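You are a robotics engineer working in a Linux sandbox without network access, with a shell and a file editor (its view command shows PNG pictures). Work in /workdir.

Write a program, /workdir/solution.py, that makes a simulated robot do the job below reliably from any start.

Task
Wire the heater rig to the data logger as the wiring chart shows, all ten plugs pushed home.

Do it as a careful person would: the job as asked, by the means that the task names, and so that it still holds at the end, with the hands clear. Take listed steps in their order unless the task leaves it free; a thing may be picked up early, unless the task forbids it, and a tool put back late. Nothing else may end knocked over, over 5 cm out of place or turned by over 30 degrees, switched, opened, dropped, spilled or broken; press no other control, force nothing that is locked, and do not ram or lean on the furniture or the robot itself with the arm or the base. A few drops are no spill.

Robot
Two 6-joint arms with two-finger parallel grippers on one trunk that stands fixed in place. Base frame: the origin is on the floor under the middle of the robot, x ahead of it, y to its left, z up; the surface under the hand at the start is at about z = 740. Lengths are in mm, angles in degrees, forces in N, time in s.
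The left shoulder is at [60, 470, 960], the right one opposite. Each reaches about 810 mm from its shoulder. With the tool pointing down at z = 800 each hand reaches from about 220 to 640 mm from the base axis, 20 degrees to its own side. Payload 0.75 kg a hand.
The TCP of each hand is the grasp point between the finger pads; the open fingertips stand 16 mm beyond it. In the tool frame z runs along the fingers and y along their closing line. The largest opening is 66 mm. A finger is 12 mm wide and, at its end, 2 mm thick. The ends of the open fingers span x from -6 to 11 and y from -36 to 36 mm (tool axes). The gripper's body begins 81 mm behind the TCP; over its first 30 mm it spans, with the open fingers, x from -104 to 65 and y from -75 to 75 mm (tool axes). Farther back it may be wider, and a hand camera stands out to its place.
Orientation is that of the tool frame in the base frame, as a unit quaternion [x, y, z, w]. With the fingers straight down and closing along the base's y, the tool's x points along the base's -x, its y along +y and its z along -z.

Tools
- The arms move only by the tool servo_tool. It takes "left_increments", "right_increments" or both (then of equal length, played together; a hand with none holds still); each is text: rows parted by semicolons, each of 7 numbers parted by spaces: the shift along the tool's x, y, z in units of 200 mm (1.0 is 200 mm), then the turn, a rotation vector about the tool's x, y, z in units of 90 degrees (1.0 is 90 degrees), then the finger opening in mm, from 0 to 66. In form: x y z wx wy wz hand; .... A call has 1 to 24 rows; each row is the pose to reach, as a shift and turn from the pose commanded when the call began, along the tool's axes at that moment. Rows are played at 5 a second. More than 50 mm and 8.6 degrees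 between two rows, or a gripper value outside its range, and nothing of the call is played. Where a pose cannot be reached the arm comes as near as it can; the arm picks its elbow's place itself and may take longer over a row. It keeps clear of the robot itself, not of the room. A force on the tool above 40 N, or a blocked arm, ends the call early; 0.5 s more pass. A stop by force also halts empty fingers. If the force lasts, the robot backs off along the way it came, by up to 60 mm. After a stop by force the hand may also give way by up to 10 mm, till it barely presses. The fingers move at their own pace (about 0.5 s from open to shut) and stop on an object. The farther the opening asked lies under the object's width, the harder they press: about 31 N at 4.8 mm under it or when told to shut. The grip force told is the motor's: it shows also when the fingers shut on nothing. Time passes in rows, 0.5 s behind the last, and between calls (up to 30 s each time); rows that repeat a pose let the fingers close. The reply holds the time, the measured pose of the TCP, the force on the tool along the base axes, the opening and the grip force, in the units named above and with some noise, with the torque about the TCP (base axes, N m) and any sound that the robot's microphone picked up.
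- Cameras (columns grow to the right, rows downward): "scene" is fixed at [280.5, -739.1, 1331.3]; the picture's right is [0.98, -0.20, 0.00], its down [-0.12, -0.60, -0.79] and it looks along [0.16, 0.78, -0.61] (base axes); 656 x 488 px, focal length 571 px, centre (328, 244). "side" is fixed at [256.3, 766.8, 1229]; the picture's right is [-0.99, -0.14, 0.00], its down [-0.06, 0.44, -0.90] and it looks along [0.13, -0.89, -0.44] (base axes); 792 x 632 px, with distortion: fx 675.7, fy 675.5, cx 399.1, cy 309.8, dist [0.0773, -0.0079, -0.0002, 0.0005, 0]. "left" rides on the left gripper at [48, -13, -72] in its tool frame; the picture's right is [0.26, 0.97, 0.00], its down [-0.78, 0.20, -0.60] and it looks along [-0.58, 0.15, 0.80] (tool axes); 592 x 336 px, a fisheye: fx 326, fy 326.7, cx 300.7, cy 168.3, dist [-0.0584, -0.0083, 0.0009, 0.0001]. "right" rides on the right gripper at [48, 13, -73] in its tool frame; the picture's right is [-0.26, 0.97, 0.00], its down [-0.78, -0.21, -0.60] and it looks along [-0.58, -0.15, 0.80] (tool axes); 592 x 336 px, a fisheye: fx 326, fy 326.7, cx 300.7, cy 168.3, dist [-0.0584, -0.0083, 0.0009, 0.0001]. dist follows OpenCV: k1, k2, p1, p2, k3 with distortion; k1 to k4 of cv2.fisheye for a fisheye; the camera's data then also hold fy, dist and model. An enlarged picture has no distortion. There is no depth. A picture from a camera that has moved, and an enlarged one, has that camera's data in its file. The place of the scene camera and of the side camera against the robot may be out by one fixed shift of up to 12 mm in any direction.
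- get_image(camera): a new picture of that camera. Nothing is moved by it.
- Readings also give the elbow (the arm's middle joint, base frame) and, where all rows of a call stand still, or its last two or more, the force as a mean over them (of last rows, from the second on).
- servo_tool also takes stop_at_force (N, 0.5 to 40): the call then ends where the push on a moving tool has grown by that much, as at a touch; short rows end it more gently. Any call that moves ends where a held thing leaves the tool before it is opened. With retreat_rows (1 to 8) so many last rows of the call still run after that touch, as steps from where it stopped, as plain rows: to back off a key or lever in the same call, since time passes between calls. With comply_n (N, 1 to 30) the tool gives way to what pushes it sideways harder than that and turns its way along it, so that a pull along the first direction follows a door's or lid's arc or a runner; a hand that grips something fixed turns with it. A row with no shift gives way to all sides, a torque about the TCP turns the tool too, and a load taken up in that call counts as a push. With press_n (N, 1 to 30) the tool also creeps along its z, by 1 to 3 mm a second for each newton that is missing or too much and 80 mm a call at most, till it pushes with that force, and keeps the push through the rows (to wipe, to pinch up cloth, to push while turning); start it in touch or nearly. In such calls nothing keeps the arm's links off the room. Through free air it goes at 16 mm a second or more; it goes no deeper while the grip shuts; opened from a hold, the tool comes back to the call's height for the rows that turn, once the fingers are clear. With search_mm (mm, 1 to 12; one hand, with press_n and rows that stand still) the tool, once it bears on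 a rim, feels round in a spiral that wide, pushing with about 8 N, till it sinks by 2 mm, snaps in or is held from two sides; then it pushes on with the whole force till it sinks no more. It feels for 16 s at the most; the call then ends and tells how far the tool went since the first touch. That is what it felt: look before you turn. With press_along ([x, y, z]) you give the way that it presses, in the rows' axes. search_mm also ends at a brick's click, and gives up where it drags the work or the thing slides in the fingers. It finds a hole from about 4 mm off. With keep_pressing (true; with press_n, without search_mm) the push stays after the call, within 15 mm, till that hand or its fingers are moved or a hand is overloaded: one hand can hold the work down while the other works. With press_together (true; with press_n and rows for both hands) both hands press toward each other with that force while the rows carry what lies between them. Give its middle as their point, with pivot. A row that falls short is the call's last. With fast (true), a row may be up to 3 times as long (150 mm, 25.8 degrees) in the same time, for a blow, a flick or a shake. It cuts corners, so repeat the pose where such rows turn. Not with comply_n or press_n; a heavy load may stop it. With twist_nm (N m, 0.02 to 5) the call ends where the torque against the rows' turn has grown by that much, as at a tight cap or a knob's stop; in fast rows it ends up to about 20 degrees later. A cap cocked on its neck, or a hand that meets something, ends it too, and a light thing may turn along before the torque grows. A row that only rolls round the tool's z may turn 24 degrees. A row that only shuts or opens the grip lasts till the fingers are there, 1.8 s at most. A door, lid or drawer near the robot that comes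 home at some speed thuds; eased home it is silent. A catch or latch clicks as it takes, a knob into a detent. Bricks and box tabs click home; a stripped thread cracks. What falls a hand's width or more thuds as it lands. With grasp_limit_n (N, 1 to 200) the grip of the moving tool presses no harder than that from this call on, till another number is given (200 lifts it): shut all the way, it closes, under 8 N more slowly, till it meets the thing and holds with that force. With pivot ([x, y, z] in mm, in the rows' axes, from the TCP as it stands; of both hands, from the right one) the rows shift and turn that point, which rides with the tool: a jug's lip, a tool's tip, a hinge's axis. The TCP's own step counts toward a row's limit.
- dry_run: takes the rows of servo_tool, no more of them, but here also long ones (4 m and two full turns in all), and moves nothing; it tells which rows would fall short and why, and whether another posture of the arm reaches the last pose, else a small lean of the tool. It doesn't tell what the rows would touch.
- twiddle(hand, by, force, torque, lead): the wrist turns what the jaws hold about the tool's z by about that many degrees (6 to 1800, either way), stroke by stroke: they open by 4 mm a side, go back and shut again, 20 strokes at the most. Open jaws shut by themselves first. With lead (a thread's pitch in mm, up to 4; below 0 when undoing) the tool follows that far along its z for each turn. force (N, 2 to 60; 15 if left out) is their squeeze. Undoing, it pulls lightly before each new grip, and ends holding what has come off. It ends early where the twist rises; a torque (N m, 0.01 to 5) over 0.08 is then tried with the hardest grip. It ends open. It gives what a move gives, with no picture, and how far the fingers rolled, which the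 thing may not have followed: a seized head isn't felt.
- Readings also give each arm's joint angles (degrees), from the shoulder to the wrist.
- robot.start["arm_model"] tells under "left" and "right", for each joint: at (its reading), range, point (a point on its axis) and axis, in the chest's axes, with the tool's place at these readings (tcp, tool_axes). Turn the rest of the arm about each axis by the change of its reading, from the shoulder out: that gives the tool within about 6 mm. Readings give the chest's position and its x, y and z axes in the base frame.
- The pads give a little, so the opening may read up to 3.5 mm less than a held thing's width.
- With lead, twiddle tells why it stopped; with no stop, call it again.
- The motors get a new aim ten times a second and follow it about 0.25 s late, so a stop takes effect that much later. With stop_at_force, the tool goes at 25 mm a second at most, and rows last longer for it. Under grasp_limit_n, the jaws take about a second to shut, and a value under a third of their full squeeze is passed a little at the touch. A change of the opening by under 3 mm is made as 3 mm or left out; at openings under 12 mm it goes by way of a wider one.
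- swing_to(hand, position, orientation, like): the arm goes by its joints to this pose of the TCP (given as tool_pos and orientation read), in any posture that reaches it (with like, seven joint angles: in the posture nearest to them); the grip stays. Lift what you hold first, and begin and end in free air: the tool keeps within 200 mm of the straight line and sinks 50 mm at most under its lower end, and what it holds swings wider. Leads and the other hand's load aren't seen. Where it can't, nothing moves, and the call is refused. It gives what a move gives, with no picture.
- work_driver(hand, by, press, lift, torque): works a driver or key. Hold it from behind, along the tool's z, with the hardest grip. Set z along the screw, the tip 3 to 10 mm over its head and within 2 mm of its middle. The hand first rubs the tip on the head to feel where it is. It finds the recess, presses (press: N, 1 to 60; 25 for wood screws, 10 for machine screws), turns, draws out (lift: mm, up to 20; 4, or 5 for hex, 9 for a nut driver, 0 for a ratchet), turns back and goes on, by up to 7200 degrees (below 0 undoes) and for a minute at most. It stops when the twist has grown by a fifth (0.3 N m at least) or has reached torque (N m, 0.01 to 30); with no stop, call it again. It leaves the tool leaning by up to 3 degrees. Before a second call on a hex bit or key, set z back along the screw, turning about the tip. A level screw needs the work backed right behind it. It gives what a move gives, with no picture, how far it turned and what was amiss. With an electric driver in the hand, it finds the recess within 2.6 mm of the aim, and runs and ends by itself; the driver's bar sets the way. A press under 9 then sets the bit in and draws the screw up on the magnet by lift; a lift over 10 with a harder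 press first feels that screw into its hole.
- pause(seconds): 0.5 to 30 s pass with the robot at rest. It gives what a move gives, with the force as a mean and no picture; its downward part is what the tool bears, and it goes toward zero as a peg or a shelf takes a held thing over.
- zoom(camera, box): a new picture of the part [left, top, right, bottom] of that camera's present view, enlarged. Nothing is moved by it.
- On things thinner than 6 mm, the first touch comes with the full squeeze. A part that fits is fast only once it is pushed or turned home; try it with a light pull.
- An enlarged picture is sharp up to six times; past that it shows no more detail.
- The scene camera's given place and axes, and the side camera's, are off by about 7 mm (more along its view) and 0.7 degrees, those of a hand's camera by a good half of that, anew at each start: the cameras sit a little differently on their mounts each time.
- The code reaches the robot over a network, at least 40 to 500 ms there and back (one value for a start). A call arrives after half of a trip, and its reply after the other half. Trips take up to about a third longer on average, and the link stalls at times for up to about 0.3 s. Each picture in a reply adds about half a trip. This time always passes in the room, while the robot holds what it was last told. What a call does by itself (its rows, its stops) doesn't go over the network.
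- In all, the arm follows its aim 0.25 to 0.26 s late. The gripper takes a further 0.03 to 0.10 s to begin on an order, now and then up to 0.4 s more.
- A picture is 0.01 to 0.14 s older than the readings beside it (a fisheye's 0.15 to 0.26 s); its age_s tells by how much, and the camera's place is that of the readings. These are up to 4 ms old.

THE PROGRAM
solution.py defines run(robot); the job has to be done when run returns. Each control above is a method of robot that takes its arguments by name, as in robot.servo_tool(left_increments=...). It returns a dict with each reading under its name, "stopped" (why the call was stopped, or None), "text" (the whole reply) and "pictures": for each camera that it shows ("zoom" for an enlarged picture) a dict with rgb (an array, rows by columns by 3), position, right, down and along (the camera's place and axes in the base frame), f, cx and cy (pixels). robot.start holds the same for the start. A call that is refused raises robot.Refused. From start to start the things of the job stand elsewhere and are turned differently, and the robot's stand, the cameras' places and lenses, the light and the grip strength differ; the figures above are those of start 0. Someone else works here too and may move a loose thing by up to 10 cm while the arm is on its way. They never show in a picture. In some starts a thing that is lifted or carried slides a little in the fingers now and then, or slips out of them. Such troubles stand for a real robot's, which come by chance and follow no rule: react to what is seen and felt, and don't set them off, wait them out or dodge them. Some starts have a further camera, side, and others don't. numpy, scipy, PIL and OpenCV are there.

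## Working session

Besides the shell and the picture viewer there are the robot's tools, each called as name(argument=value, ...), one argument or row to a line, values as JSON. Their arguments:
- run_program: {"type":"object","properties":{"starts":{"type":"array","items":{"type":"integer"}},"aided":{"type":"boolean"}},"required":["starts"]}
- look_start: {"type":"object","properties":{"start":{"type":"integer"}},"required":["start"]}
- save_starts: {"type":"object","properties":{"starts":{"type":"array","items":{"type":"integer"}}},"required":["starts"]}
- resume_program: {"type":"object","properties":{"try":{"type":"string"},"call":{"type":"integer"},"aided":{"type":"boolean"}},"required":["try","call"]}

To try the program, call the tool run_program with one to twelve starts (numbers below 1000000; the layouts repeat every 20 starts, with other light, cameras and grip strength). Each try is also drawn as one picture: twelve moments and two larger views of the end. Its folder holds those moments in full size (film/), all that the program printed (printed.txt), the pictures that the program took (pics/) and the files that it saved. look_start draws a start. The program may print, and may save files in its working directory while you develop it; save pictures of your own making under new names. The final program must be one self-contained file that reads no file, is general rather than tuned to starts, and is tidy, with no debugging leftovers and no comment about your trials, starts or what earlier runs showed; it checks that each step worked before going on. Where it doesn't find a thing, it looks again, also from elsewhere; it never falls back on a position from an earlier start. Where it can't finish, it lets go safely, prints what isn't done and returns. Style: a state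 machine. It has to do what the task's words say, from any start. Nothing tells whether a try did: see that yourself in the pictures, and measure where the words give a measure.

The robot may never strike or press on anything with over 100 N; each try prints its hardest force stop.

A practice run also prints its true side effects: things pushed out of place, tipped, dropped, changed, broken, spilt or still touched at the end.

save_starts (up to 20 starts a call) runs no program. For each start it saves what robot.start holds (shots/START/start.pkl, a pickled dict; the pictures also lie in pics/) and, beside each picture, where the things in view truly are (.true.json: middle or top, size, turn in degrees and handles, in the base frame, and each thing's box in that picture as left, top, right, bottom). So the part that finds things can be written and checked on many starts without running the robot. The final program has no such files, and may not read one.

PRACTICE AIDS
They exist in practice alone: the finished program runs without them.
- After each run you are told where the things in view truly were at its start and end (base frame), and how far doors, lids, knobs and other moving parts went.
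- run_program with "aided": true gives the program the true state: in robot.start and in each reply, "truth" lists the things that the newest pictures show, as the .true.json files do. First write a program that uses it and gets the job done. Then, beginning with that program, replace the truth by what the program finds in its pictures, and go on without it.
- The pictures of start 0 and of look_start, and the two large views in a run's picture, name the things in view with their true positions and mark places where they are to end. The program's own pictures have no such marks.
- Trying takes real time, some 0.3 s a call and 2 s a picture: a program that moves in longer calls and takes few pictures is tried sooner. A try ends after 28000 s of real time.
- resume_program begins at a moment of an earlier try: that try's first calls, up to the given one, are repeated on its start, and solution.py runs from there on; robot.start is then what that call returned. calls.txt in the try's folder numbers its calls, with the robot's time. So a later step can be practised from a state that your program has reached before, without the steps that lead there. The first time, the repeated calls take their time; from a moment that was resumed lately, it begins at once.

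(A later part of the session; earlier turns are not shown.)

```bash
cd /workdir; cat runs/011_start0/trace.txt | cut -c1-220 | head -300
```

```text
0 == calibrate 0 
36 == survey 50 
46   loose [('y', 374, 276, 749, 93, 0.95), ('y', 363, 163, 754, 91, 0.84), ('y', 316, 237, 754, 89, 0.73), ('r', 488, 143, 750, 80, 0.98), ('b', 449, 310, 747, 92, 0.91)]
46   loose [('y', 325, -333, 747, -95, 0.92), ('y', 359, -610, 758, -87, 0.72), ('y', 409, -219, 753, -79, 0.6), ('r', 418, -333, 741, -96, 0.9), ('b', 464, -185, 747, -88, 0.99)]
46 == choose 66 
46 connecting FAN to TACHO
46 == fetch 66 TACHO
48 grip 0.3 {'along': 21, 'tilt': 18, 'lean': 0, 'margin': 5.5, 'height': 1.4, 'firm': True, 'by_boot': False}
55 down [-0.2 -0.1 -0.2  0.2  0.1 -0.2] [-0.2 -0.1 -0.2] [-5.2 -5.9  2. ]
58 == carry 81 TACHO
60 == insert 97 TACHO
62 TACHO [-31.9  -0.3   4.5] 0.93 0 [-5.3 -2.4  1.9]
64 TACHO [-15.4  -1.4  -0.2] 0.95 0 [-5.4 -2.3  1.2]
66 TACHO [-7.9  0.4  0.5] 0.91 21 [-6.6 -2.5  2.4]
68 TACHO [-1.7 -0.2 -0.6] 0.91 30 [-5.1 -2.7  0.1]
71 TACHO [ 4.7 -0.1  0.1] 0.89 47 [-11.4  -1.8  -0.8]
71 == push 117 TACHO
73 TACHO [8.7 0.  0.2] 0.89 56 [-15.2  -0.2  -3.3]
74   ! heard: snap
75 TACHO [13.1  0.3  0.5] 0.83 66 [-18.   -0.5  -4.4]
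75 TACHO: pins 13.1 of 14 mm in at 23 N, snap: True
81 == pair 136 FAN
83 == fetch 138 FAN
85 grip 0.0 {'along': 21, 'tilt': 25, 'lean': 0, 'margin': 5.5, 'height': 1.4, 'firm': True, 'by_boot': False}
92 down [-0.8  1.  -0.7  0.2  0.2 -0.1] [-0.8  1.  -0.7] [-4.9  4.9  1.9]
95 == carry 151 FAN
97 == insert 167 FAN
99 FAN [-30.6   1.4   5.6] 0.96 0 [-6.8  7.7  1.7]
101 FAN [-13.6   1.2  -0.1] 0.94 12 [-7.4  8.   2.1]
103 FAN [-5.2 -0.8 -0.1] 0.88 28 [-2.1  2.8  1.2]
105 FAN [-1.2 -0.5 -0.2] 0.84 27 [-6.5  7.6  1.4]
108 FAN [ 3.9  0.2 -0.3] 0.84 31 [-12.8   5.4  -1.2]
108 == push 191 FAN
110 FAN [10.1  0.5 -0.8] 0.86 31 [-18.5   5.8  -1.5]
112 FAN [14.1  0.6 -1. ] 0.79 31 [-22.5   3.7  -2.7]
112 FAN: pins 14.1 of 14 mm in at 23 N, snap: False
113   ! heard: snap
118 == survey 210 FAN
142   loose [('y', 357, 162, 749, 91, 0.99), ('y', 311, 237, 749, 90, 0.97), ('y', 373, 276, 750, 94, 0.97), ('r', 486, 146, 747, 64, 0.94)]
142   loose [('y', 325, -332, 745, -95, 0.95), ('y', 360, -609, 758, -87, 0.71), ('y', 410, -223, 753, -130, 0.51), ('r', 420, -331, 744, -96, 0.96)]
142 == choose 247 FAN
142 connecting HEATER to 24 V
142 == fetch 247 HEATER
144 grip 0.1 {'along': 21, 'tilt': 25, 'lean': 0, 'margin': 5.5, 'height': 1.4, 'firm': True, 'by_boot': False}
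151 down [ 0.4  1.9 -0.3  0.4  0.3 -0. ] [ 0.4  1.9 -0.3] [-7.9  6.3  1.5]
154 == pair 261 24 V
156 == fetch 264 24 V
158 grip 0.1 {'along': 21, 'tilt': 25, 'lean': 0, 'margin': 5.5, 'height': 1.4, 'firm': True, 'by_boot': False}
163 down [-0.6 -0.1 -1.1 -0.2  0.1 -0. ] [-0.6 -0.1 -1.1] [-4.1 -2.9  1.8]
166 == carry 282 24 V
168 == insert 299 HEATER
170 HEATER [-30.4  -0.6   7.1] 0.99 18 [-6.4  6.2  1. ]
172 HEATER [-14.4   1.8  -0.4] 0.96 16 [-5.8  5.8  1.6]
174 HEATER [-7.1 -1.6  1.2] 0.91 33 [-6.3  5.5  2.1]
176 HEATER [-3.3  2.  -0.5] 0.95 23 [-6.5  6.8  1.6]
179 HEATER [ 4.8 -0.   0.1] 0.83 28 [-15.1   7.    1.4]
179 == push 323 HEATER
180   ! heard: snap
181 HEATER [ 9.4 -0.   0.2] 0.74 40 [-21.    6.6   0.7]
181 HEATER: pins 9.4 of 10 mm in at 17 N, snap: True
187 == carry 339 HEATER
188 == insert 342 24 V
190 24 V [-30.1   1.4   6.2] 0.95 15 [-4.8 -3.2  1.3]
192 24 V [-13.6   0.8  -0.1] 0.91 17 [-5.  -2.6  1.8]
194 24 V [-9.  -1.3 -0.3] 0.92 0 [-4.9 -1.9  1.3]
196 24 V [-2.  -0.1  0.2] 0.88 16 [-5.1 -2.3  0.5]
199 24 V [ 4.5 -0.5 -1. ] 0.89 18 [-7.6 -0.4 -0.9]
199 == push 363 24 V
201 24 V [5.7 0.1 0.2] 0.86 22 [-16.7  -1.6  -3. ]
202   ! heard: snap
203 24 V [9.4 0.2 0.2] 0.79 30 [-22.7  -1.4  -0.9]
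203 24 V: pins 9.4 of 10 mm in at 23 N, snap: True
209 == survey 379 24 V
237   loose [('y', 356, 162, 749, 91, 0.99), ('y', 374, 276, 749, 94, 0.99), ('y', 309, 239, 747, 90, 0.97)]
237   loose [('y', 324, -332, 746, -94, 0.94), ('y', 406, -218, 748, -86, 0.92), ('y', 360, -611, 757, -86, 0.7)]
237 == choose 425 24 V
237 connecting FIN to CH 3
237 == fetch 425 CH 3
239 grip 0.0 {'along': 21, 'tilt': 25, 'lean': 0, 'margin': 5.5, 'height': 1.4, 'firm': True, 'by_boot': False}
244 down [ 1.2  0.4  0.4  0.2 -0.1  0.4] [1.2 0.4 0.4] [-4.3 -5.   1.9]
247 == pair 441 FIN
273 == fetch 555 FIN
311 grip 0.0 {'along': 21, 'tilt': 25, 'lean': 0, 'margin': 5.5, 'height': 1.4, 'firm': True, 'by_boot': False}
318 down [-0.8  0.3 -0.4 -0.3 -0.1  0.1] [-0.8  0.3 -0.4] [-3.5  3.3  2.6]
321 == carry 651 FIN
323 == insert 675 CH 3
325 CH 3 [-33.9   2.6   6.8] 0.87 128 [-4.9 -3.5  1.9]
327 CH 3 [-15.1  -0.6  -0.1] 0.68 100 [-4.8 -2.5  1.4]
329 CH 3 [-6.7  0.  -0.1] 0.68 72 [-6.1 -4.5  1.2]
331 CH 3 [-3.  -0.8 -0.5] 0.69 69 [-5.  -3.9  1. ]
334 CH 3 [ 3.8 -0.1  0.1] 0.73 70 [-11.7  -2.7   1.6]
334 == push 707 CH 3
336 CH 3 [ 6.5 -0.1 -0.1] 0.64 67 [-18.6  -2.8  -1.6]
338 CH 3 [9.8 0.2 0. ] 0.61 70 [-21.    0.1  -0.3]
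339   ! heard: snap
340 CH 3 [12.2  0.2 -0.1] 0.63 67 [-25.9  -2.6  -1.3]
340 CH 3: pins 12.2 of 13 mm in at 28 N, snap: True
346 == carry 751 CH 3
347 == insert 754 FIN
349 FIN [-30.3   0.    5.1] 0.98 145 [-4.2  3.9  2. ]
351 FIN [-15.1  -0.1   0.2] 0.79 122 [-5.4  3.6  1.5]
353 FIN [-7.5  0.   0. ] 0.77 98 [-6.3  3.5  1.2]
355 FIN [-2.5  0.5  0.2] 0.77 91 [-5.6  5.   1. ]
358 FIN [ 5.2  0.2 -0.1] 0.82 101 [-10.7   3.   -0.6]
358 == push 773 FIN
360 FIN [ 9.   0.2 -0. ] 0.73 104 [-16.9   1.9  -0.4]
361   ! heard: snap
362 FIN [12.7  0.1  0. ] 0.68 94 [-24.4   2.7   0.2]
362 FIN: pins 12.7 of 13 mm in at 23 N, snap: True
368 == survey 790 FIN
378   loose [('y', 317, 238, 755, 88, 0.71), ('y', 359, 164, 754, 91, 0.71)]
378   loose [('y', 325, -331, 747, -95, 0.95), ('y', 360, -609, 760, -88, 0.69)]
378 == choose 806 FIN
378 connecting AIR to CH 1
378 == fetch 806 AIR
380 grip 4.7 {'along': 27, 'tilt': 15, 'lean': -10, 'margin': 4.0, 'height': 4.6, 'firm': False, 'by_boot': False}
383 fetch: the yellow plug is not where it was
383 == recover 812 AIR
389 == fetch 820 AIR
401 grip 4.7 {'along': 8, 'tilt': 15, 'lean': -10, 'margin': 4.0, 'height': 4.6, 'firm': False, 'by_boot': False}
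404 fetch: the yellow plug is not where it was
404 == recover 840 AIR
410 == fetch 846 AIR
412 grip 4.5 {'along': 41.25, 'tilt': 15, 'lean': -18, 'margin': 4.0, 'height': 0.5, 'firm': False, 'by_boot': True}
415 fetch: the yellow plug is not where it was
415 == recover 853 AIR
421 == fetch 860 AIR
423 grip 4.8 {'along': 27, 'tilt': 0, 'lean': -10, 'margin': 4.0, 'height': 4.6, 'firm': False, 'by_boot': False}
426 fetch: the yellow plug is not where it was
426 == recover 866 AIR
432 == fetch 872 AIR
448 grip 2.8 {'along': 21, 'tilt': 25, 'lean': 0, 'margin': 5.5, 'height': 1.4, 'firm': True, 'by_boot': False}
453 down [-1.8 -0.3 -0.2 -0.2  0.2  0.5] [-1.8 -0.3 -0.2] [-3.9  4.9  1.2]
456 == pair 904 CH 1
492 == fetch 994 CH 1
494 grip 0.0 {'along': 21, 'tilt': 25, 'lean': 0, 'margin': 5.5, 'height': 1.4, 'firm': True, 'by_boot': False}
500 down [-1.7  3.2 -1.3  0.1 -0.2  0.7] [-3.6  3.  -0.4] [-1.3 -3.8  5.1]
503 == carry 1018 CH 1
505 == insert 1030 AIR
507 AIR [-26.2   5.7   5.9] 0.89 110 [-4.   4.2  2.1]
509 AIR [-15.    0.8  -1. ] 0.79 110 [-5.9  5.2  1.8]
511 AIR [-6.8 -0.7  0.6] 0.76 97 [-5.   4.9  2.1]
513 AIR [-2.1  0.7  0.1] 0.81 90 [-3.9  3.5  1. ]
516 AIR [ 4.2 -0.   0.2] 0.8 88 [-6.4 -0.4 -3.6]
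516 == push 1049 AIR
518 AIR [ 7.7 -0.1  0.1] 0.72 85 [-19.    4.1  -0.2]
519   ! heard: snap
520 AIR [12.1 -0.1  0.1] 0.67 68 [-20.7   0.8   0. ]
520 AIR: pins 12.1 of 13 mm in at 23 N, snap: True
526 == carry 1068 AIR
527 == insert 1071 CH 1
529 CH 1 [-33.2   2.5   7.1] 0.98 121 [-4.2 -5.6  2. ]
531 CH 1 [-13.1  -0.1  -0.6] 0.81 76 [-6.  -5.   1.4]
533 CH 1 [-7.1 -1.7 -0.1] 0.81 61 [-5.9 -5.7  1.4]
535 CH 1 [-3.9  1.   0.6] 0.78 68 [-6.3 -6.1  1.1]
538 CH 1 [4.1 0.2 0.4] 0.82 60 [-12.1  -4.    0.6]
538 == push 1089 CH 1
540 CH 1 [6.6 0.3 0.5] 0.75 57 [-17.3  -2.5   0.6]
541   ! heard: snap
542 CH 1 [10.7  0.4  0.5] 0.72 41 [-23.5  -1.6   0.2]
543   ! stops so far: 1
543   ! stopped in row 6 (right hand): the arm was blocked; the commanded pose is now the measured one
543 push: stopped in row 6 (right hand): the arm was blocked; the commanded pose is now the measured one
543 == recover 1098 CH 1
545   ! stops so far: 1
546   ! stops so far: 1
547   ! stops so far: 1
548   ! stops so far: 1
549   ! stops so far: 1
550   ! stops so far: 1
551   ! stops so far: 1
551 == fetch 1107 CH 1
552   ! stops so far: 1
553 == reseat 1109 CH 1
554   ! stops so far: 1
555   ! stops so far: 1
557   ! stops so far: 1
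558   ! stops so far: 1
558 down [-0.2  0.4 -0.2  0.3  0.1  0.3] [-0.2  0.4 -0.2] [1.3 0.4 2.3]
559   ! stops so far: 1
560 CH 1 [10.5  0.5  0.7] 0.72 42 [0.3 0.5 3.6]
560 == push 1118 CH 1
561   ! stops so far: 1
562 CH 1 [11.3  0.4  0.4] 0.72 44 [-23.6  -8.4   1.8]
563   ! stops so far: 1
564 CH 1 [11.   0.5  0.5] 0.71 46 [-28.5  -6.1   1.3]
565   ! stops so far: 2
565   ! stopped in row 6 (right hand): the arm was blocked; the commanded pose is now the measured one
565 push: stopped in row 6 (right hand): the arm was blocked; the commanded pose is now the measured one
565 == recover 1126 CH 1
567   ! stops so far: 2
568   ! stops so far: 2
569   ! stops so far: 2
570   ! stops so far: 2
571   ! stops so far: 2
572   ! stops so far: 2
573   ! stops so far: 2
573 == fetch 1136 CH 1
574   ! stops so far: 2
575 == reseat 1139 CH 1
576   ! stops so far: 2
577   ! stops so far: 2
579   ! stops so far: 2
580   ! stops so far: 2
580 down [ 0.8  1.3  1.2  0.3  0.  -0. ] [0.8 1.3 1.2] [-2.6 -2.3  1.3]
581   ! stops so far: 2
582 CH 1 [10.5  0.7  0.5] 0.71 52 [1.2 2.9 3.3]
582 == push 1147 CH 1
583   ! stops so far: 2
584 CH 1 [10.7  0.6  0.5] 0.71 50 [-22.4  -6.8   2.1]
585   ! stops so far: 2
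586 CH 1 [10.6  0.7  0.6] 0.71 53 [-29.7  -5.7   1.6]
587   ! stops so far: 3
587   ! stopped in row 6 (right hand): the arm was blocked; the commanded pose is now the measured one
587 push: stopped in row 6 (right hand): the arm was blocked; the commanded pose is now the measured one
587 == recover 1155 CH 1
589   ! stops so far: 3
590   ! stops so far: 3
591   ! stops so far: 3
592   ! stops so far: 3
593   ! stops so far: 3
594   ! stops so far: 3
595   ! stops so far: 3
595 == fetch 1164 CH 1
596   ! stops so far: 3
597 == reseat 1167 CH 1
598   ! stops so far: 3
599   ! stops so far: 3
601   ! stops so far: 3
603   ! stops so far: 3
604 reseat: the yellow plug is not where it was
604 == recover 1175 CH 1
606   ! stops so far: 3
607   ! stops so far: 3
608   ! stops so far: 3
609   ! stops so far: 3
610   ! stops so far: 3
610 == fetch 1181 CH 1
611   ! stops so far: 3
612 == reseat 1184 CH 1
613   ! stops so far: 3
614   ! stops so far: 3
616   ! stops so far: 3
617   ! stops so far: 3
617 down [0.1 1.3 0.8 0.1 0.2 0.2] [0.1 1.3 0.8] [ 1.4 -0.4  2.3]
618   ! stops so far: 3
619 CH 1 [9.8 1.3 6.1] 0.65 43 [2.1 1.8 3.6]
619 == push 1192 CH 1
620   ! stops so far: 3
621   ! stops so far: 3
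622 CH 1 [10.2  0.8  0.6] 0.71 42 [-23.6  -7.4   3.4]
623   ! stops so far: 3
624 CH 1 [10.4  0.7  0.7] 0.71 42 [-14.1   8.8  -0.3]
625   ! stops so far: 4
625   ! stopped in row 6 (right hand): the arm was blocked; the commanded pose is now the measured one
625 push: stopped in row 6 (right hand): the arm was blocked; the commanded pose is now the measured one
625 == recover 1207 CH 1
627   ! stops so far: 4
628   ! stops so far: 4
629   ! stops so far: 4
630   ! stops so far: 4
631   ! stops so far: 4
632   ! stops so far: 4
633   ! stops so far: 4
633 == fetch 1215 CH 1
634   ! stops so far: 4
635 == reseat 1218 CH 1
636   ! stops so far: 4
637   ! stops so far: 4
639   ! stops so far: 4
640   ! stops so far: 4
640 down [-0.1 -1.2 -0.5 -0.   0.3  0.1] [-0.1 -1.2 -0.5] [-3.  -4.2  2.2]
641   ! stops so far: 4
642 CH 1 [10.   0.9  0.8] 0.7 41 [-6.3 -7.3  2.7]
642 == push 1226 CH 1
643   ! stops so far: 4
644 CH 1 [10.3  0.8  0.7] 0.7 41 [-10.6   8.7  -0.8]
645   ! stops so far: 4
646 CH 1 [10.4  0.8  0.7] 0.7 44 [-15.7   9.2  -1.6]
647   ! stops so far: 5
647   ! stopped in row 6 (right hand): the arm was blocked; the commanded pose is now the measured one
647 push: stopped in row 6 (right hand): the arm was blocked; the commanded pose is now the measured one
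647 == recover 1234 CH 1
649   ! stops so far: 5
650   ! stops so far: 5
651   ! stops so far: 5
652   ! stops so far: 5
653   ! stops so far: 5
654   ! stops so far: 5
655   ! stops so far: 5
655 == fetch 1242 CH 1
656   ! stops so far: 5
657 == reseat 1245 CH 1
658   ! stops so far: 5
659   ! stops so far: 5
661   ! stops so far: 5
662   ! stops so far: 5
663   ! stops so far: 5
663 down [ 0.4  0.8 -1.7  0.  -0.3 -0. ] [1.3 1.6 3. ] [-4.5 -4.4  0.7]
664   ! stops so far: 5
```

```bash
cd /workdir; cat src/a_geom.py src/b_edges.py src/c_plug.py src/d_face.py
```

```text
import functools
import itertools

import cv2
import numpy as np
from scipy.optimize import least_squares, linear_sum_assignment
from scipy.spatial import ConvexHull
from scipy.spatial.transform import Rotation


# ---------------------------------------------------------------- geometry

def frame(pos=(0, 0, 0), yaw=0.0, pitch=0.0, roll=0.0):
    """A 4 x 4 pose from a position and yaw, pitch and roll in degrees."""
    T = np.eye(4)
    T[:3, :3] = Rotation.from_euler("ZYX", [yaw, pitch, roll], degrees=True).as_matrix()
    T[:3, 3] = pos
    return T


def shift(x=0.0, y=0.0, z=0.0):
    T = np.eye(4)
    T[:3, 3] = x, y, z
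    return T


def twist(v):
    """A pose from a shift (mm) and a rotation vector (degrees)."""
    T = np.eye(4)
    T[:3, :3] = cv2.Rodrigues(np.radians(np.asarray(v[3:6], float)))[0]
    T[:3, 3] = v[:3]
    return T


def untwist(T):
    return np.r_[T[:3, 3], Rotation.from_matrix(T[:3, :3]).as_rotvec(degrees=True)]


def inv(T):
    U = np.eye(4)
    U[:3, :3] = T[:3, :3].T
    U[:3, 3] = -T[:3, :3].T @ T[:3, 3]
    return U


def apply(T, points):
    return np.asarray(points, float) @ T[:3, :3].T + T[:3, 3]


def angles(T):
    """Yaw, pitch and roll of a pose, in degrees."""
    return Rotation.from_matrix(T[:3, :3]).as_euler("ZYX", degrees=True)


def wrap(angle):
    return (angle + 180.0) % 360.0 - 180.0


def norm(v):
    return np.linalg.norm(v, axis=-1)


def unit(v):
    return v / np.maximum(norm(v), 1e-9)[..., None]


# ---------------------------------------------------------------- pictures

YELLOW, RED, BLUE, DARK = range(4)


def colour_cues(rgb):
    """How yellow, red, blue and dark each pixel is; the first three ignore shading."""
    r, g, b = np.moveaxis(np.log(rgb + 20.0), -1, 0)
    return np.stack([np.clip(np.minimum(r, g + 0.15) - b, -0.2, 0.45), np.clip(r - np.maximum(g, b), -0.1, 0.55),
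                     np.clip(b - np.maximum(g, r), 0.1, 0.65), -(r + g + b) / 3], -1)


class Picture:
    """A picture with its camera model; pose takes camera axes to the base frame."""

    def __init__(self, data):
        self.rgb = np.asarray(data["rgb"], np.float32)
        self.height, self.width = self.rgb.shape[:2]
        self.pose = np.eye(4)
        axes = np.array([data["right"], data["down"], data["along"]], float).T
        self.pose[:3, :3] = Rotation.from_matrix(axes).as_matrix()
        self.pose[:3, 3] = data["position"]
        self.focal = np.array([data["f"], data.get("fy", data["f"])], float)
        self.centre = np.array([data["cx"], data["cy"]], float) - 0.5
        self.model = data.get("model")
        self.dist = np.asarray(data.get("dist", np.zeros(5)), float)
        self.cues = colour_cues(cv2.GaussianBlur(self.rgb, (0, 0), 0.8))

    @property
    def eye(self):
        return self.pose[:3, 3]

    def project(self, points):
        v = (np.asarray(points, float) - self.eye) @ self.pose[:3, :3]
        k = self.dist
        if self.model == "fisheye":
            r = np.maximum(norm(v[..., :2]), 1e-9)
            t = np.minimum(np.arctan2(r, v[..., 2]), 1.6)
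            s = t * t
            xy = v[..., :2] * (t * (1 + s * (k[0] + s * (k[1] + s * (k[2] + s * k[3])))) / r)[..., None]
        else:
            xy = v[..., :2] / np.maximum(v[..., 2:], 1e-3)
            s = np.minimum((xy ** 2).sum(-1), 1.5)
            xy = xy * (1 + s * (k[0] + s * k[1]))[..., None]
        return xy * self.focal + self.centre

    def rays(self, pixels):
        xy = (np.asarray(pixels, float) - self.centre) / self.focal
        r = np.maximum(norm(xy), 1e-9)
        k, t = self.dist, r
        for _ in range(8):
            s = t * t
            t = r / (1 + s * (k[0] + s * k[1]))
        if self.model != "fisheye":
            t = np.arctan(t)
        v = np.concatenate([xy * (np.sin(t) / r)[..., None], np.cos(t)[..., None]], -1)
        return v @ self.pose[:3, :3].T

    def on_plane(self, pixels, point, normal):
        rays = self.rays(pixels)
        return self.eye + rays * (((point - self.eye) @ normal) / (rays @ normal))[..., None]

    def inside(self, pixels, margin=2):
        u, v = pixels[..., 0], pixels[..., 1]
        return (u > margin) & (v > margin) & (u < self.width - 1 - margin) & (v < self.height - 1 - margin)


def sample(image, pixels):
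    """The image's values at a two-dimensional array of pixel positions."""
    pixels = pixels.astype(np.float32)
    return cv2.remap(image, pixels[..., 0], pixels[..., 1], cv2.INTER_LINEAR, borderMode=cv2.BORDER_REPLICATE)


# ---------------------------------------------------------------- fitting a model's edges to a picture

class Edges:
    """Points on a model's edges. The cue is higher on the side that inward points to (either side if it is 0)."""

    def __init__(self, points=(), tangents=(), inward=(), cue=0):
        self.points = np.reshape(points, (-1, 3))
        self.tangents = np.broadcast_to(np.reshape(tangents, (-1, 3)), self.points.shape)
        self.inward = np.broadcast_to(np.reshape(inward, (-1, 3)), self.points.shape)
        self.cue = np.broadcast_to(cue, len(self.points))

    @staticmethod
    def line(a, b, inward, cue, step=1.0, margin=0.4):
        a, b = np.asarray(a, float), np.asarray(b, float)
        length = norm(b - a)
        along = np.linspace(margin, length - margin, max(2, int(length / step)))
        return Edges(a + along[:, None] * unit(b - a), unit(b - a), inward, cue)

    @staticmethod
    def ring(centre, radius, cue, count=12):
        """A circle about the x axis whose inside has more of the cue."""
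        turn = np.linspace(0, 2 * np.pi, count, endpoint=False)
        out = np.c_[0 * turn, np.cos(turn), np.sin(turn)]
        return Edges(centre + radius * out, np.cross([1, 0, 0], out), -out, cue)

    @staticmethod
    def join(parts):
        fields = ("points", "tangents", "inward", "cue")
        return Edges(*(np.concatenate([getattr(part, name) for part in parts]) for name in fields))

    def __getitem__(self, keep):
        return Edges(self.points[keep], self.tangents[keep], self.inward[keep], self.cue[keep])

    def __len__(self):
        return len(self.points)


class Sighting:
    """Where the edges of a model, taken to be at some pose, are found in a picture."""

    def __init__(self, picture, pose, edges, reach_mm, hidden=None):
        pixels = picture.project(apply(pose, edges.points))
        keep = picture.inside(pixels, 4)
        if hidden is not None:
            keep[keep] = ~hidden[np.rint(pixels[keep, 1]).astype(int), np.rint(pixels[keep, 0]).astype(int)]
        edges, pixels = edges[keep], pixels[keep]
        self.picture, self.expected = picture, len(edges)
        self.edges, self.pixels, self.normals = edges, pixels, pixels
        self.scale = picture.focal[0] / norm(pose[:3, 3] - picture.eye)
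        if not len(edges):
            return
        along = unit(picture.project(apply(pose, edges.points + 0.1 * edges.tangents)) - pixels)
        normals = along[:, ::-1] * [1, -1]
        side = ((picture.project(apply(pose, edges.points + 0.1 * edges.inward)) - pixels) * normals).sum(1)
        normals = normals * np.where(side > 0, -1, 1)[:, None]
        reach = max(2.0, reach_mm * self.scale)
        offsets = np.arange(-np.ceil(reach) - 2, np.ceil(reach) + 2.1, 0.5)

        def profile(image, middle, steps):
            line = middle[:, None] + steps[None, :, None] * normals[:, None]
            return sum(sample(image, line + k * along[:, None]) for k in (-1.5, 0, 1.5)) / 3

        rows = np.arange(len(edges))
        cue = profile(picture.cues, pixels, offsets)[rows, :, edges.cue]
        drop = cue[:, :-6] - cue[:, 6:]
        unsigned = norm(edges.inward) == 0
        drop[unsigned] = np.abs(drop[unsigned])
        least = np.where(unsigned, 0.03, 0.07)[:, None]
        peak = (drop[:, 1:-1] >= drop[:, :-2]) & (drop[:, 1:-1] > drop[:, 2:]) & (drop[:, 1:-1] > least)
        offsets = offsets[4:-4]
        score = peak * np.sqrt(np.clip(drop[:, 1:-1], 0, 0.6)) * np.exp(-0.5 * (offsets / reach) ** 2)
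        pixels = pixels + offsets[score.argmax(1)][:, None] * normals
        colours = profile(picture.rgb, pixels, np.arange(-2.5, 2.6, 0.5))
        step = colours[:, :2].mean(1) - colours[:, -2:].mean(1)
        share = ((colours - colours[:, -2:].mean(1, keepdims=True)) * step[:, None]).sum(2)
        share = np.clip(share / np.maximum((step ** 2).sum(1), 1e-6)[:, None], 0, 1)
        pixels = pixels + ((share.mean(1) - 0.5) * 5.5)[:, None] * normals
        found = score.max(1) > 0
        self.edges, self.pixels, self.normals = edges[found], pixels[found], normals[found]

    def misfit(self, pose):
        """How far each point lies from its edge, in pixels."""
        return ((self.picture.project(apply(pose, self.edges.points)) - self.pixels) * self.normals).sum(1)

    def agreeing(self, pose):
        return int((np.abs(self.misfit(pose)) < max(0.7, 0.12 * self.scale)).sum())


def fit_pose(picture, start, edges_of, reaches, prior=None, spread=(20, 20, 20, 10, 10, 10), hidden=None):
    """Fits a pose by ever shorter searches for its edges; gives it with the share and count of points that agree."""
    pose, prior = start, start if prior is None else prior
    spread = np.asarray(spread, float)
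    for reach in reaches:
        seen = Sighting(picture, pose, edges_of(pose), reach, hidden)
        if len(seen.edges) < 8:
            return pose, 0.0, 0
        noise = max(0.4, 0.05 * seen.scale, 0.25 * reach * seen.scale)
        for _ in range(4):
            misfit = seen.misfit(pose)
            slope = np.array([seen.misfit(pose @ twist(0.01 * e)) - misfit for e in np.eye(6)]).T / 0.01
            weight = 0.25 / (noise ** 2 + misfit ** 2) * (np.abs(misfit) < 4 * noise)
            matrix = slope.T @ (slope * weight[:, None]) + np.diag(spread ** -2)
            pull = slope.T @ (misfit * weight) + untwist(inv(prior) @ pose) / spread ** 2
            pose = pose @ twist(-np.linalg.solve(matrix, pull))
    count = seen.agreeing(pose)
    return pose, count / seen.expected, count


def fill_hull(mask, pixels):
    hull = cv2.convexHull(np.clip(np.rint(pixels), -1e4, 1e4).astype(np.int32))
    cv2.fillConvexPoly(mask, hull, 1)


def cover(picture, bodies, margin=4):
    """The pixels that are hidden already or by these convex bodies, each given by its corners."""
    mask = np.zeros((picture.height, picture.width), np.uint8)
    for corners in bodies:
        if ((corners - picture.eye) @ picture.pose[:3, 2]).min() > 10:
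            fill_hull(mask, picture.project(corners))
    return picture.hidden | (cv2.dilate(mask, disc(margin)) > 0)


def disc(radius):
    return cv2.getStructuringElement(cv2.MORPH_ELLIPSE, (2 * radius + 1,) * 2)


def in_view(picture, points):
    """Whether each point lies within the picture and is not hidden."""
    pixels = picture.project(points)
    return picture.inside(pixels) & (sample(picture.hidden.astype(np.uint8), pixels[None])[0] == 0)


# ---------------------------------------------------------------- the plugs

class PlugShape:
    """A plug: a chamfered block behind x = 0 with pins along x, z to the side of the K, and a black boot behind."""

    def __init__(self, name, cue, length, width, height, chamfer, pin_length, pins, boot):
        self.name, self.cue, self.pins, self.pin_length = name, cue, pins, pin_length
        self.length, self.width, self.height, self.chamfer, self.boot = length, width, height, chamfer, boot
        half = np.array([length, width, height]) / 2
        self.middle = np.array([-length / 2, 0, 0])
        self.corners = self.middle + np.array([np.array(signs) * (half - chamfer * (1 - axis))
                                               for signs in itertools.product((-1, 1), repeat=3)
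                                               for axis in np.eye(3)])
        planes = np.unique(np.round(ConvexHull(self.corners).equations, 5), axis=0)
        on_plane = np.abs(self.corners @ planes[:, :3].T + planes[:, 3]) < 1e-2
        self.sides = [(self.corners[i], self.corners[j], planes[on_plane[i] & on_plane[j]])
                      for i, j in itertools.combinations(range(len(self.corners)), 2)
                      if (on_plane[i] & on_plane[j]).sum() == 2]
        self.boot_points = np.concatenate([Edges.ring(np.array([-length, 0, 0]), boot[0], DARK).points,
                                           Edges.ring(np.array([-length - boot[2], 0, 0]), boot[1], DARK).points])

    def sideways(self):
        """The same plug when it lies on its side."""
        return PlugShape(self.name, self.cue, self.length, self.height, self.width, self.chamfer,
                         self.pin_length, self.pins, self.boot)

    def outline(self):
        """Points that enclose the body, the boot and the pins."""
        tips = [(self.pin_length, y + dy * radius, dz * radius)
                for y, radius in self.pins for dy in (-1, 1) for dz in (-1, 1)]
        return np.concatenate([self.corners, self.boot_points, tips])

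    def edges(self, eye, creases):
        """The edges seen from this point of the plug's frame: the outline, the boot and, if asked, the creases."""
        parts = []
        for a, b, planes in self.sides:
            facing = planes[:, :3] @ unit(eye - (a + b) / 2)
            if facing.max() > 0 > facing.min():
                parts.append(Edges.line(a, b, self.middle - (a + b) / 2, self.cue, 0.7))
            if creases and norm(b - a) > 5 and (facing.min() > 0.2 or facing.max() > 0 and a[0] + b[0] > -5):
                parts.append(Edges.line(a, b, np.zeros(3), DARK, 1.0, 0.8))
        body = Edges.join(parts)
        body = body[~self.behind_boot(eye, body.points)]
        wide, narrow, length = self.boot
        if eye[0] > -self.length:
            return body
        across = unit(np.cross([1, 0, 0], eye))
        foot = Edges.ring(np.array([-self.length, 0, 0]), wide, DARK, 24)
        parts = [body, foot[foot.inward @ unit(eye * [0, 1, 1]) < -0.1]]
        for side in (across, -across):
            parts.append(Edges.line([-self.length, 0, 0] + wide * side,
                                    [-self.length - length, 0, 0] + narrow * side, -side, DARK, 1.0, 1.0))
        return Edges.join(parts)

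    def behind_boot(self, eye, points):
        reach = np.linspace(0, 25, 26)[None, :, None]
        path = points[:, None] + reach * unit(eye - points)[:, None]
        back = -self.length - path[..., 0]
        radius = np.interp(back, [0, self.boot[2]], self.boot[:2]) + 0.5
        return ((back > 0) & (norm(path[..., 1:]) < radius)).any(1)

    def fit(self, picture, start, reaches=(3, 2, 1), **options):
        """The plug's pose from its outline, then sharpened by its creases."""
        def edges_of(creases):
            return lambda pose: self.edges(apply(inv(pose), picture.eye), creases)

        options.setdefault("prior", start)
        pose, share, count = fit_pose(picture, start, edges_of(False), reaches + (0.6,), **options)
        if share > 0.3:
            pose = fit_pose(picture, pose, edges_of(True), (0.5, 0.3, 0.3), **options)[0]
            seen = Sighting(picture, pose, edges_of(False)(pose), 0.4, options.get("hidden"))
            share = seen.agreeing(pose) / max(seen.expected, 1)
        return pose, share


THERMOCOUPLE = PlugShape("yellow", YELLOW, 34, 25, 13, 1.5, 13, ((5.55, 2.0), (-5.55, 2.4)), (4.05, 2.75, 10))
HEATER = PlugShape("red", RED, 34, 14, 13, 2.0, 10, ((0, 2.75),), (4.05, 2.75, 10))
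FAN = PlugShape("blue", BLUE, 34, 14, 13, 2.0, 14, ((0, 1.75),), (4.05, 2.75, 10))
SHAPES = (THERMOCOUPLE, HEATER, FAN)


# ---------------------------------------------------------------- the socket panels

TABLE_Z = 740.0
UP = np.array([0.0, 0.0, 1.0])
SOCKET_PITCH = 45.0
SOCKET_HEIGHT = 36.0
COLOUR_LEVEL = {YELLOW: 0.3, RED: 0.35, BLUE: 0.47}


def blobs(picture, cue, least_area):
    """The middles of the patches of one colour, largest first."""
    mask = (picture.cues[..., cue] > COLOUR_LEVEL[cue]).astype(np.uint8)
    outlines = cv2.findContours(mask, cv2.RETR_EXTERNAL, cv2.CHAIN_APPROX_SIMPLE)[0]
    found = []
    for outline in sorted(outlines, key=cv2.contourArea, reverse=True):
        area = cv2.contourArea(outline)
        if area > max(least_area, 0.8 * cv2.contourArea(cv2.convexHull(outline))):
            m = cv2.moments(outline)
            found.append(np.array([m["m10"], m["m01"]]) / m["m00"])
    return found


class Panel:
    """The front of a box: the origin is its middle socket, x goes into the box, y to the left, z up."""

    def __init__(self, name, sockets, blocks):
        self.name, self.labels, self.shapes = name, list(sockets), list(sockets.values())
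        self.blocks = np.array(blocks, float)
        self.pose = None
        self.lettering = {}
        patches, holes = [], []
        for index, shape in enumerate(self.shapes):
            middle = self.socket(index)[:3, 3]
            half = shape.width / 2 + (1.5 if shape is THERMOCOUPLE else 2.0)
            corners = middle + np.array([[-0.3, -half, -9], [-0.3, half, -9], [-0.3, half, 9], [-0.3, -half, 9]])
            patches += [Edges.line(a, b, (middle - (a + b) / 2) * [0, 1, 1], shape.cue)
                        for a, b in zip(corners, np.roll(corners, 1, 0))]
            holes += [Edges.ring(middle + [0, y, 0], radius + 0.55, DARK, 16) for y, radius in shape.pins]
        self.patches, self.holes = Edges.join(patches), Edges.join(holes)

    @staticmethod
    def socket(index):
        return shift(y=SOCKET_PITCH * (2 - index))

    def contrast(self, picture, poses, hidden=None):
        """For each pose, how many points of the patches' borders have their colour inside and not outside."""
        edges = self.patches[::2]
        values, seen = [], True
        for depth in (1.8, -1.8):
            pixels = picture.project(np.array([apply(T, edges.points + depth * unit(edges.inward)) for T in poses]))
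            values.append(sample(picture.cues, pixels)[:, np.arange(len(edges)), edges.cue])
            seen = seen & picture.inside(pixels)
            if hidden is not None:
                seen = seen & (sample(hidden.astype(np.uint8), pixels) == 0)
        return (np.clip((values[0] - values[1]) / 0.2, 0, 1) * seen).sum(1)

    def find(self, picture, hidden=None):
        """The panel's pose from pairs of colour patches, with the share of all its borders that agree."""
        spots = {cue: blobs(picture, cue, 12)[:10] for cue in COLOUR_LEVEL}
        guesses = []
        for a, b in itertools.combinations(range(len(self.shapes)), 2):
            for pair in itertools.product(spots[self.shapes[a].cue], spots[self.shapes[b].cue]):
                rays = picture.rays(np.array(pair))
                if rays[:, 0].min() < 0.1 or np.array_equal(*pair):
                    continue
                rays = rays / rays[:, :1]
                across = rays[0] - rays[1]
                roll = np.degrees(np.arctan2(across[2], across[1]))
                place = picture.eye + rays[0] * SOCKET_PITCH * (b - a) / norm(across)
                if abs(roll) < 15 and abs(place[2] - TABLE_Z - SOCKET_HEIGHT) < 50:
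                    guesses.append(frame(place, roll=roll) @ inv(self.socket(a)))
        if not guesses:
            return None, 0.0
        fits = [fit_pose(picture, guesses[k], lambda _: self.patches, (5, 4, 3, 2, 1, 0.6, 0.5), hidden=hidden)
                for k in np.argsort(-self.contrast(picture, guesses, hidden))[:4]]
        pose, _, count = max(fits, key=lambda fit: fit[2])
        return pose, count / len(self.patches)

    def track(self, picture, start, reach, hidden=None, spread=(8, 8, 8, 2, 2, 2)):
        """The panel's pose near a known one, with the count of border and lettering points that agree."""
        steps = np.arange(-np.ceil(reach / 2), np.ceil(reach / 2) + 1) * 2
        guesses = [start @ shift(0, y, z) for y in steps for z in steps]
        nearness = np.array([np.hypot(y, z) for y in steps for z in steps]) * 0.1
        best = guesses[np.argmax(self.contrast(picture, guesses, hidden) - nearness)]
        options = dict(prior=start, spread=spread, hidden=hidden)
        marks = Edges.join([self.patches, self.holes])
        pose = fit_pose(picture, best, lambda _: marks, (3, 2, 1.2), **options)[0]
        marks = Edges.join([marks] + list(self.lettering.values()))
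        pose, _, count = fit_pose(picture, pose, lambda _: marks, (1.0, 0.6, 0.4, 0.3), **options)
        return pose, count

    def learn_lettering(self, picture, pose, hidden):
        """Keeps the outlines of the labels that this picture shows whole, as further edges to track."""
        for index in range(len(self.shapes)):
            middle = self.socket(index)[1, 3]
            y, z = np.meshgrid(middle + np.arange(-21, 21, 0.2), np.arange(15, 32, 0.2))
            grid = np.stack([0 * y, y, z], -1)
            pixels = picture.project(apply(pose, grid))
            if index in self.lettering or not picture.inside(pixels).all() or sample(hidden.astype(np.uint8), pixels).any():
                continue
            grey = cv2.GaussianBlur(sample(picture.rgb, pixels).mean(2), (0, 0), 1.0)
            slope_z, slope_y = np.gradient(grey)
            level = (np.percentile(grey, 4) + np.percentile(grey, 96)) / 2
            outlines = cv2.findContours((grey > level).astype(np.uint8), cv2.RETR_LIST, cv2.CHAIN_APPROX_NONE)[0]
            u, v = np.concatenate([outline[::9, 0] for outline in outlines]).T
            slope = np.c_[0 * u, slope_y[v, u], slope_z[v, u]]
            keep = norm(slope) > 0.5 * np.percentile(norm(slope), 90)
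            points = grid[v, u] + 0.2 * unit(slope) * ((level - grey[v, u]) / np.maximum(norm(slope), 1e-3))[:, None]
            self.lettering[index] = Edges(points, np.cross([1, 0, 0], unit(slope)), -unit(slope), DARK)[keep]


def make_panels():
    case = [((0, -120, -40), (110, 120, 46)), ((4, -130, -40), (110, 130, -32))]
    heat_sink = [((10, 35, 40), (90, 115, 100))]
    rig = Panel("heater rig", {"BASE": THERMOCOUPLE, "FIN": THERMOCOUPLE, "AIR": THERMOCOUPLE,
                               "HEATER": HEATER, "FAN": FAN}, case + heat_sink)
    logger = Panel("data logger", {"CH 1": THERMOCOUPLE, "CH 2": THERMOCOUPLE, "CH 3": THERMOCOUPLE,
                                   "TACHO": FAN, "24 V": HEATER}, case)
    return rig, logger
```

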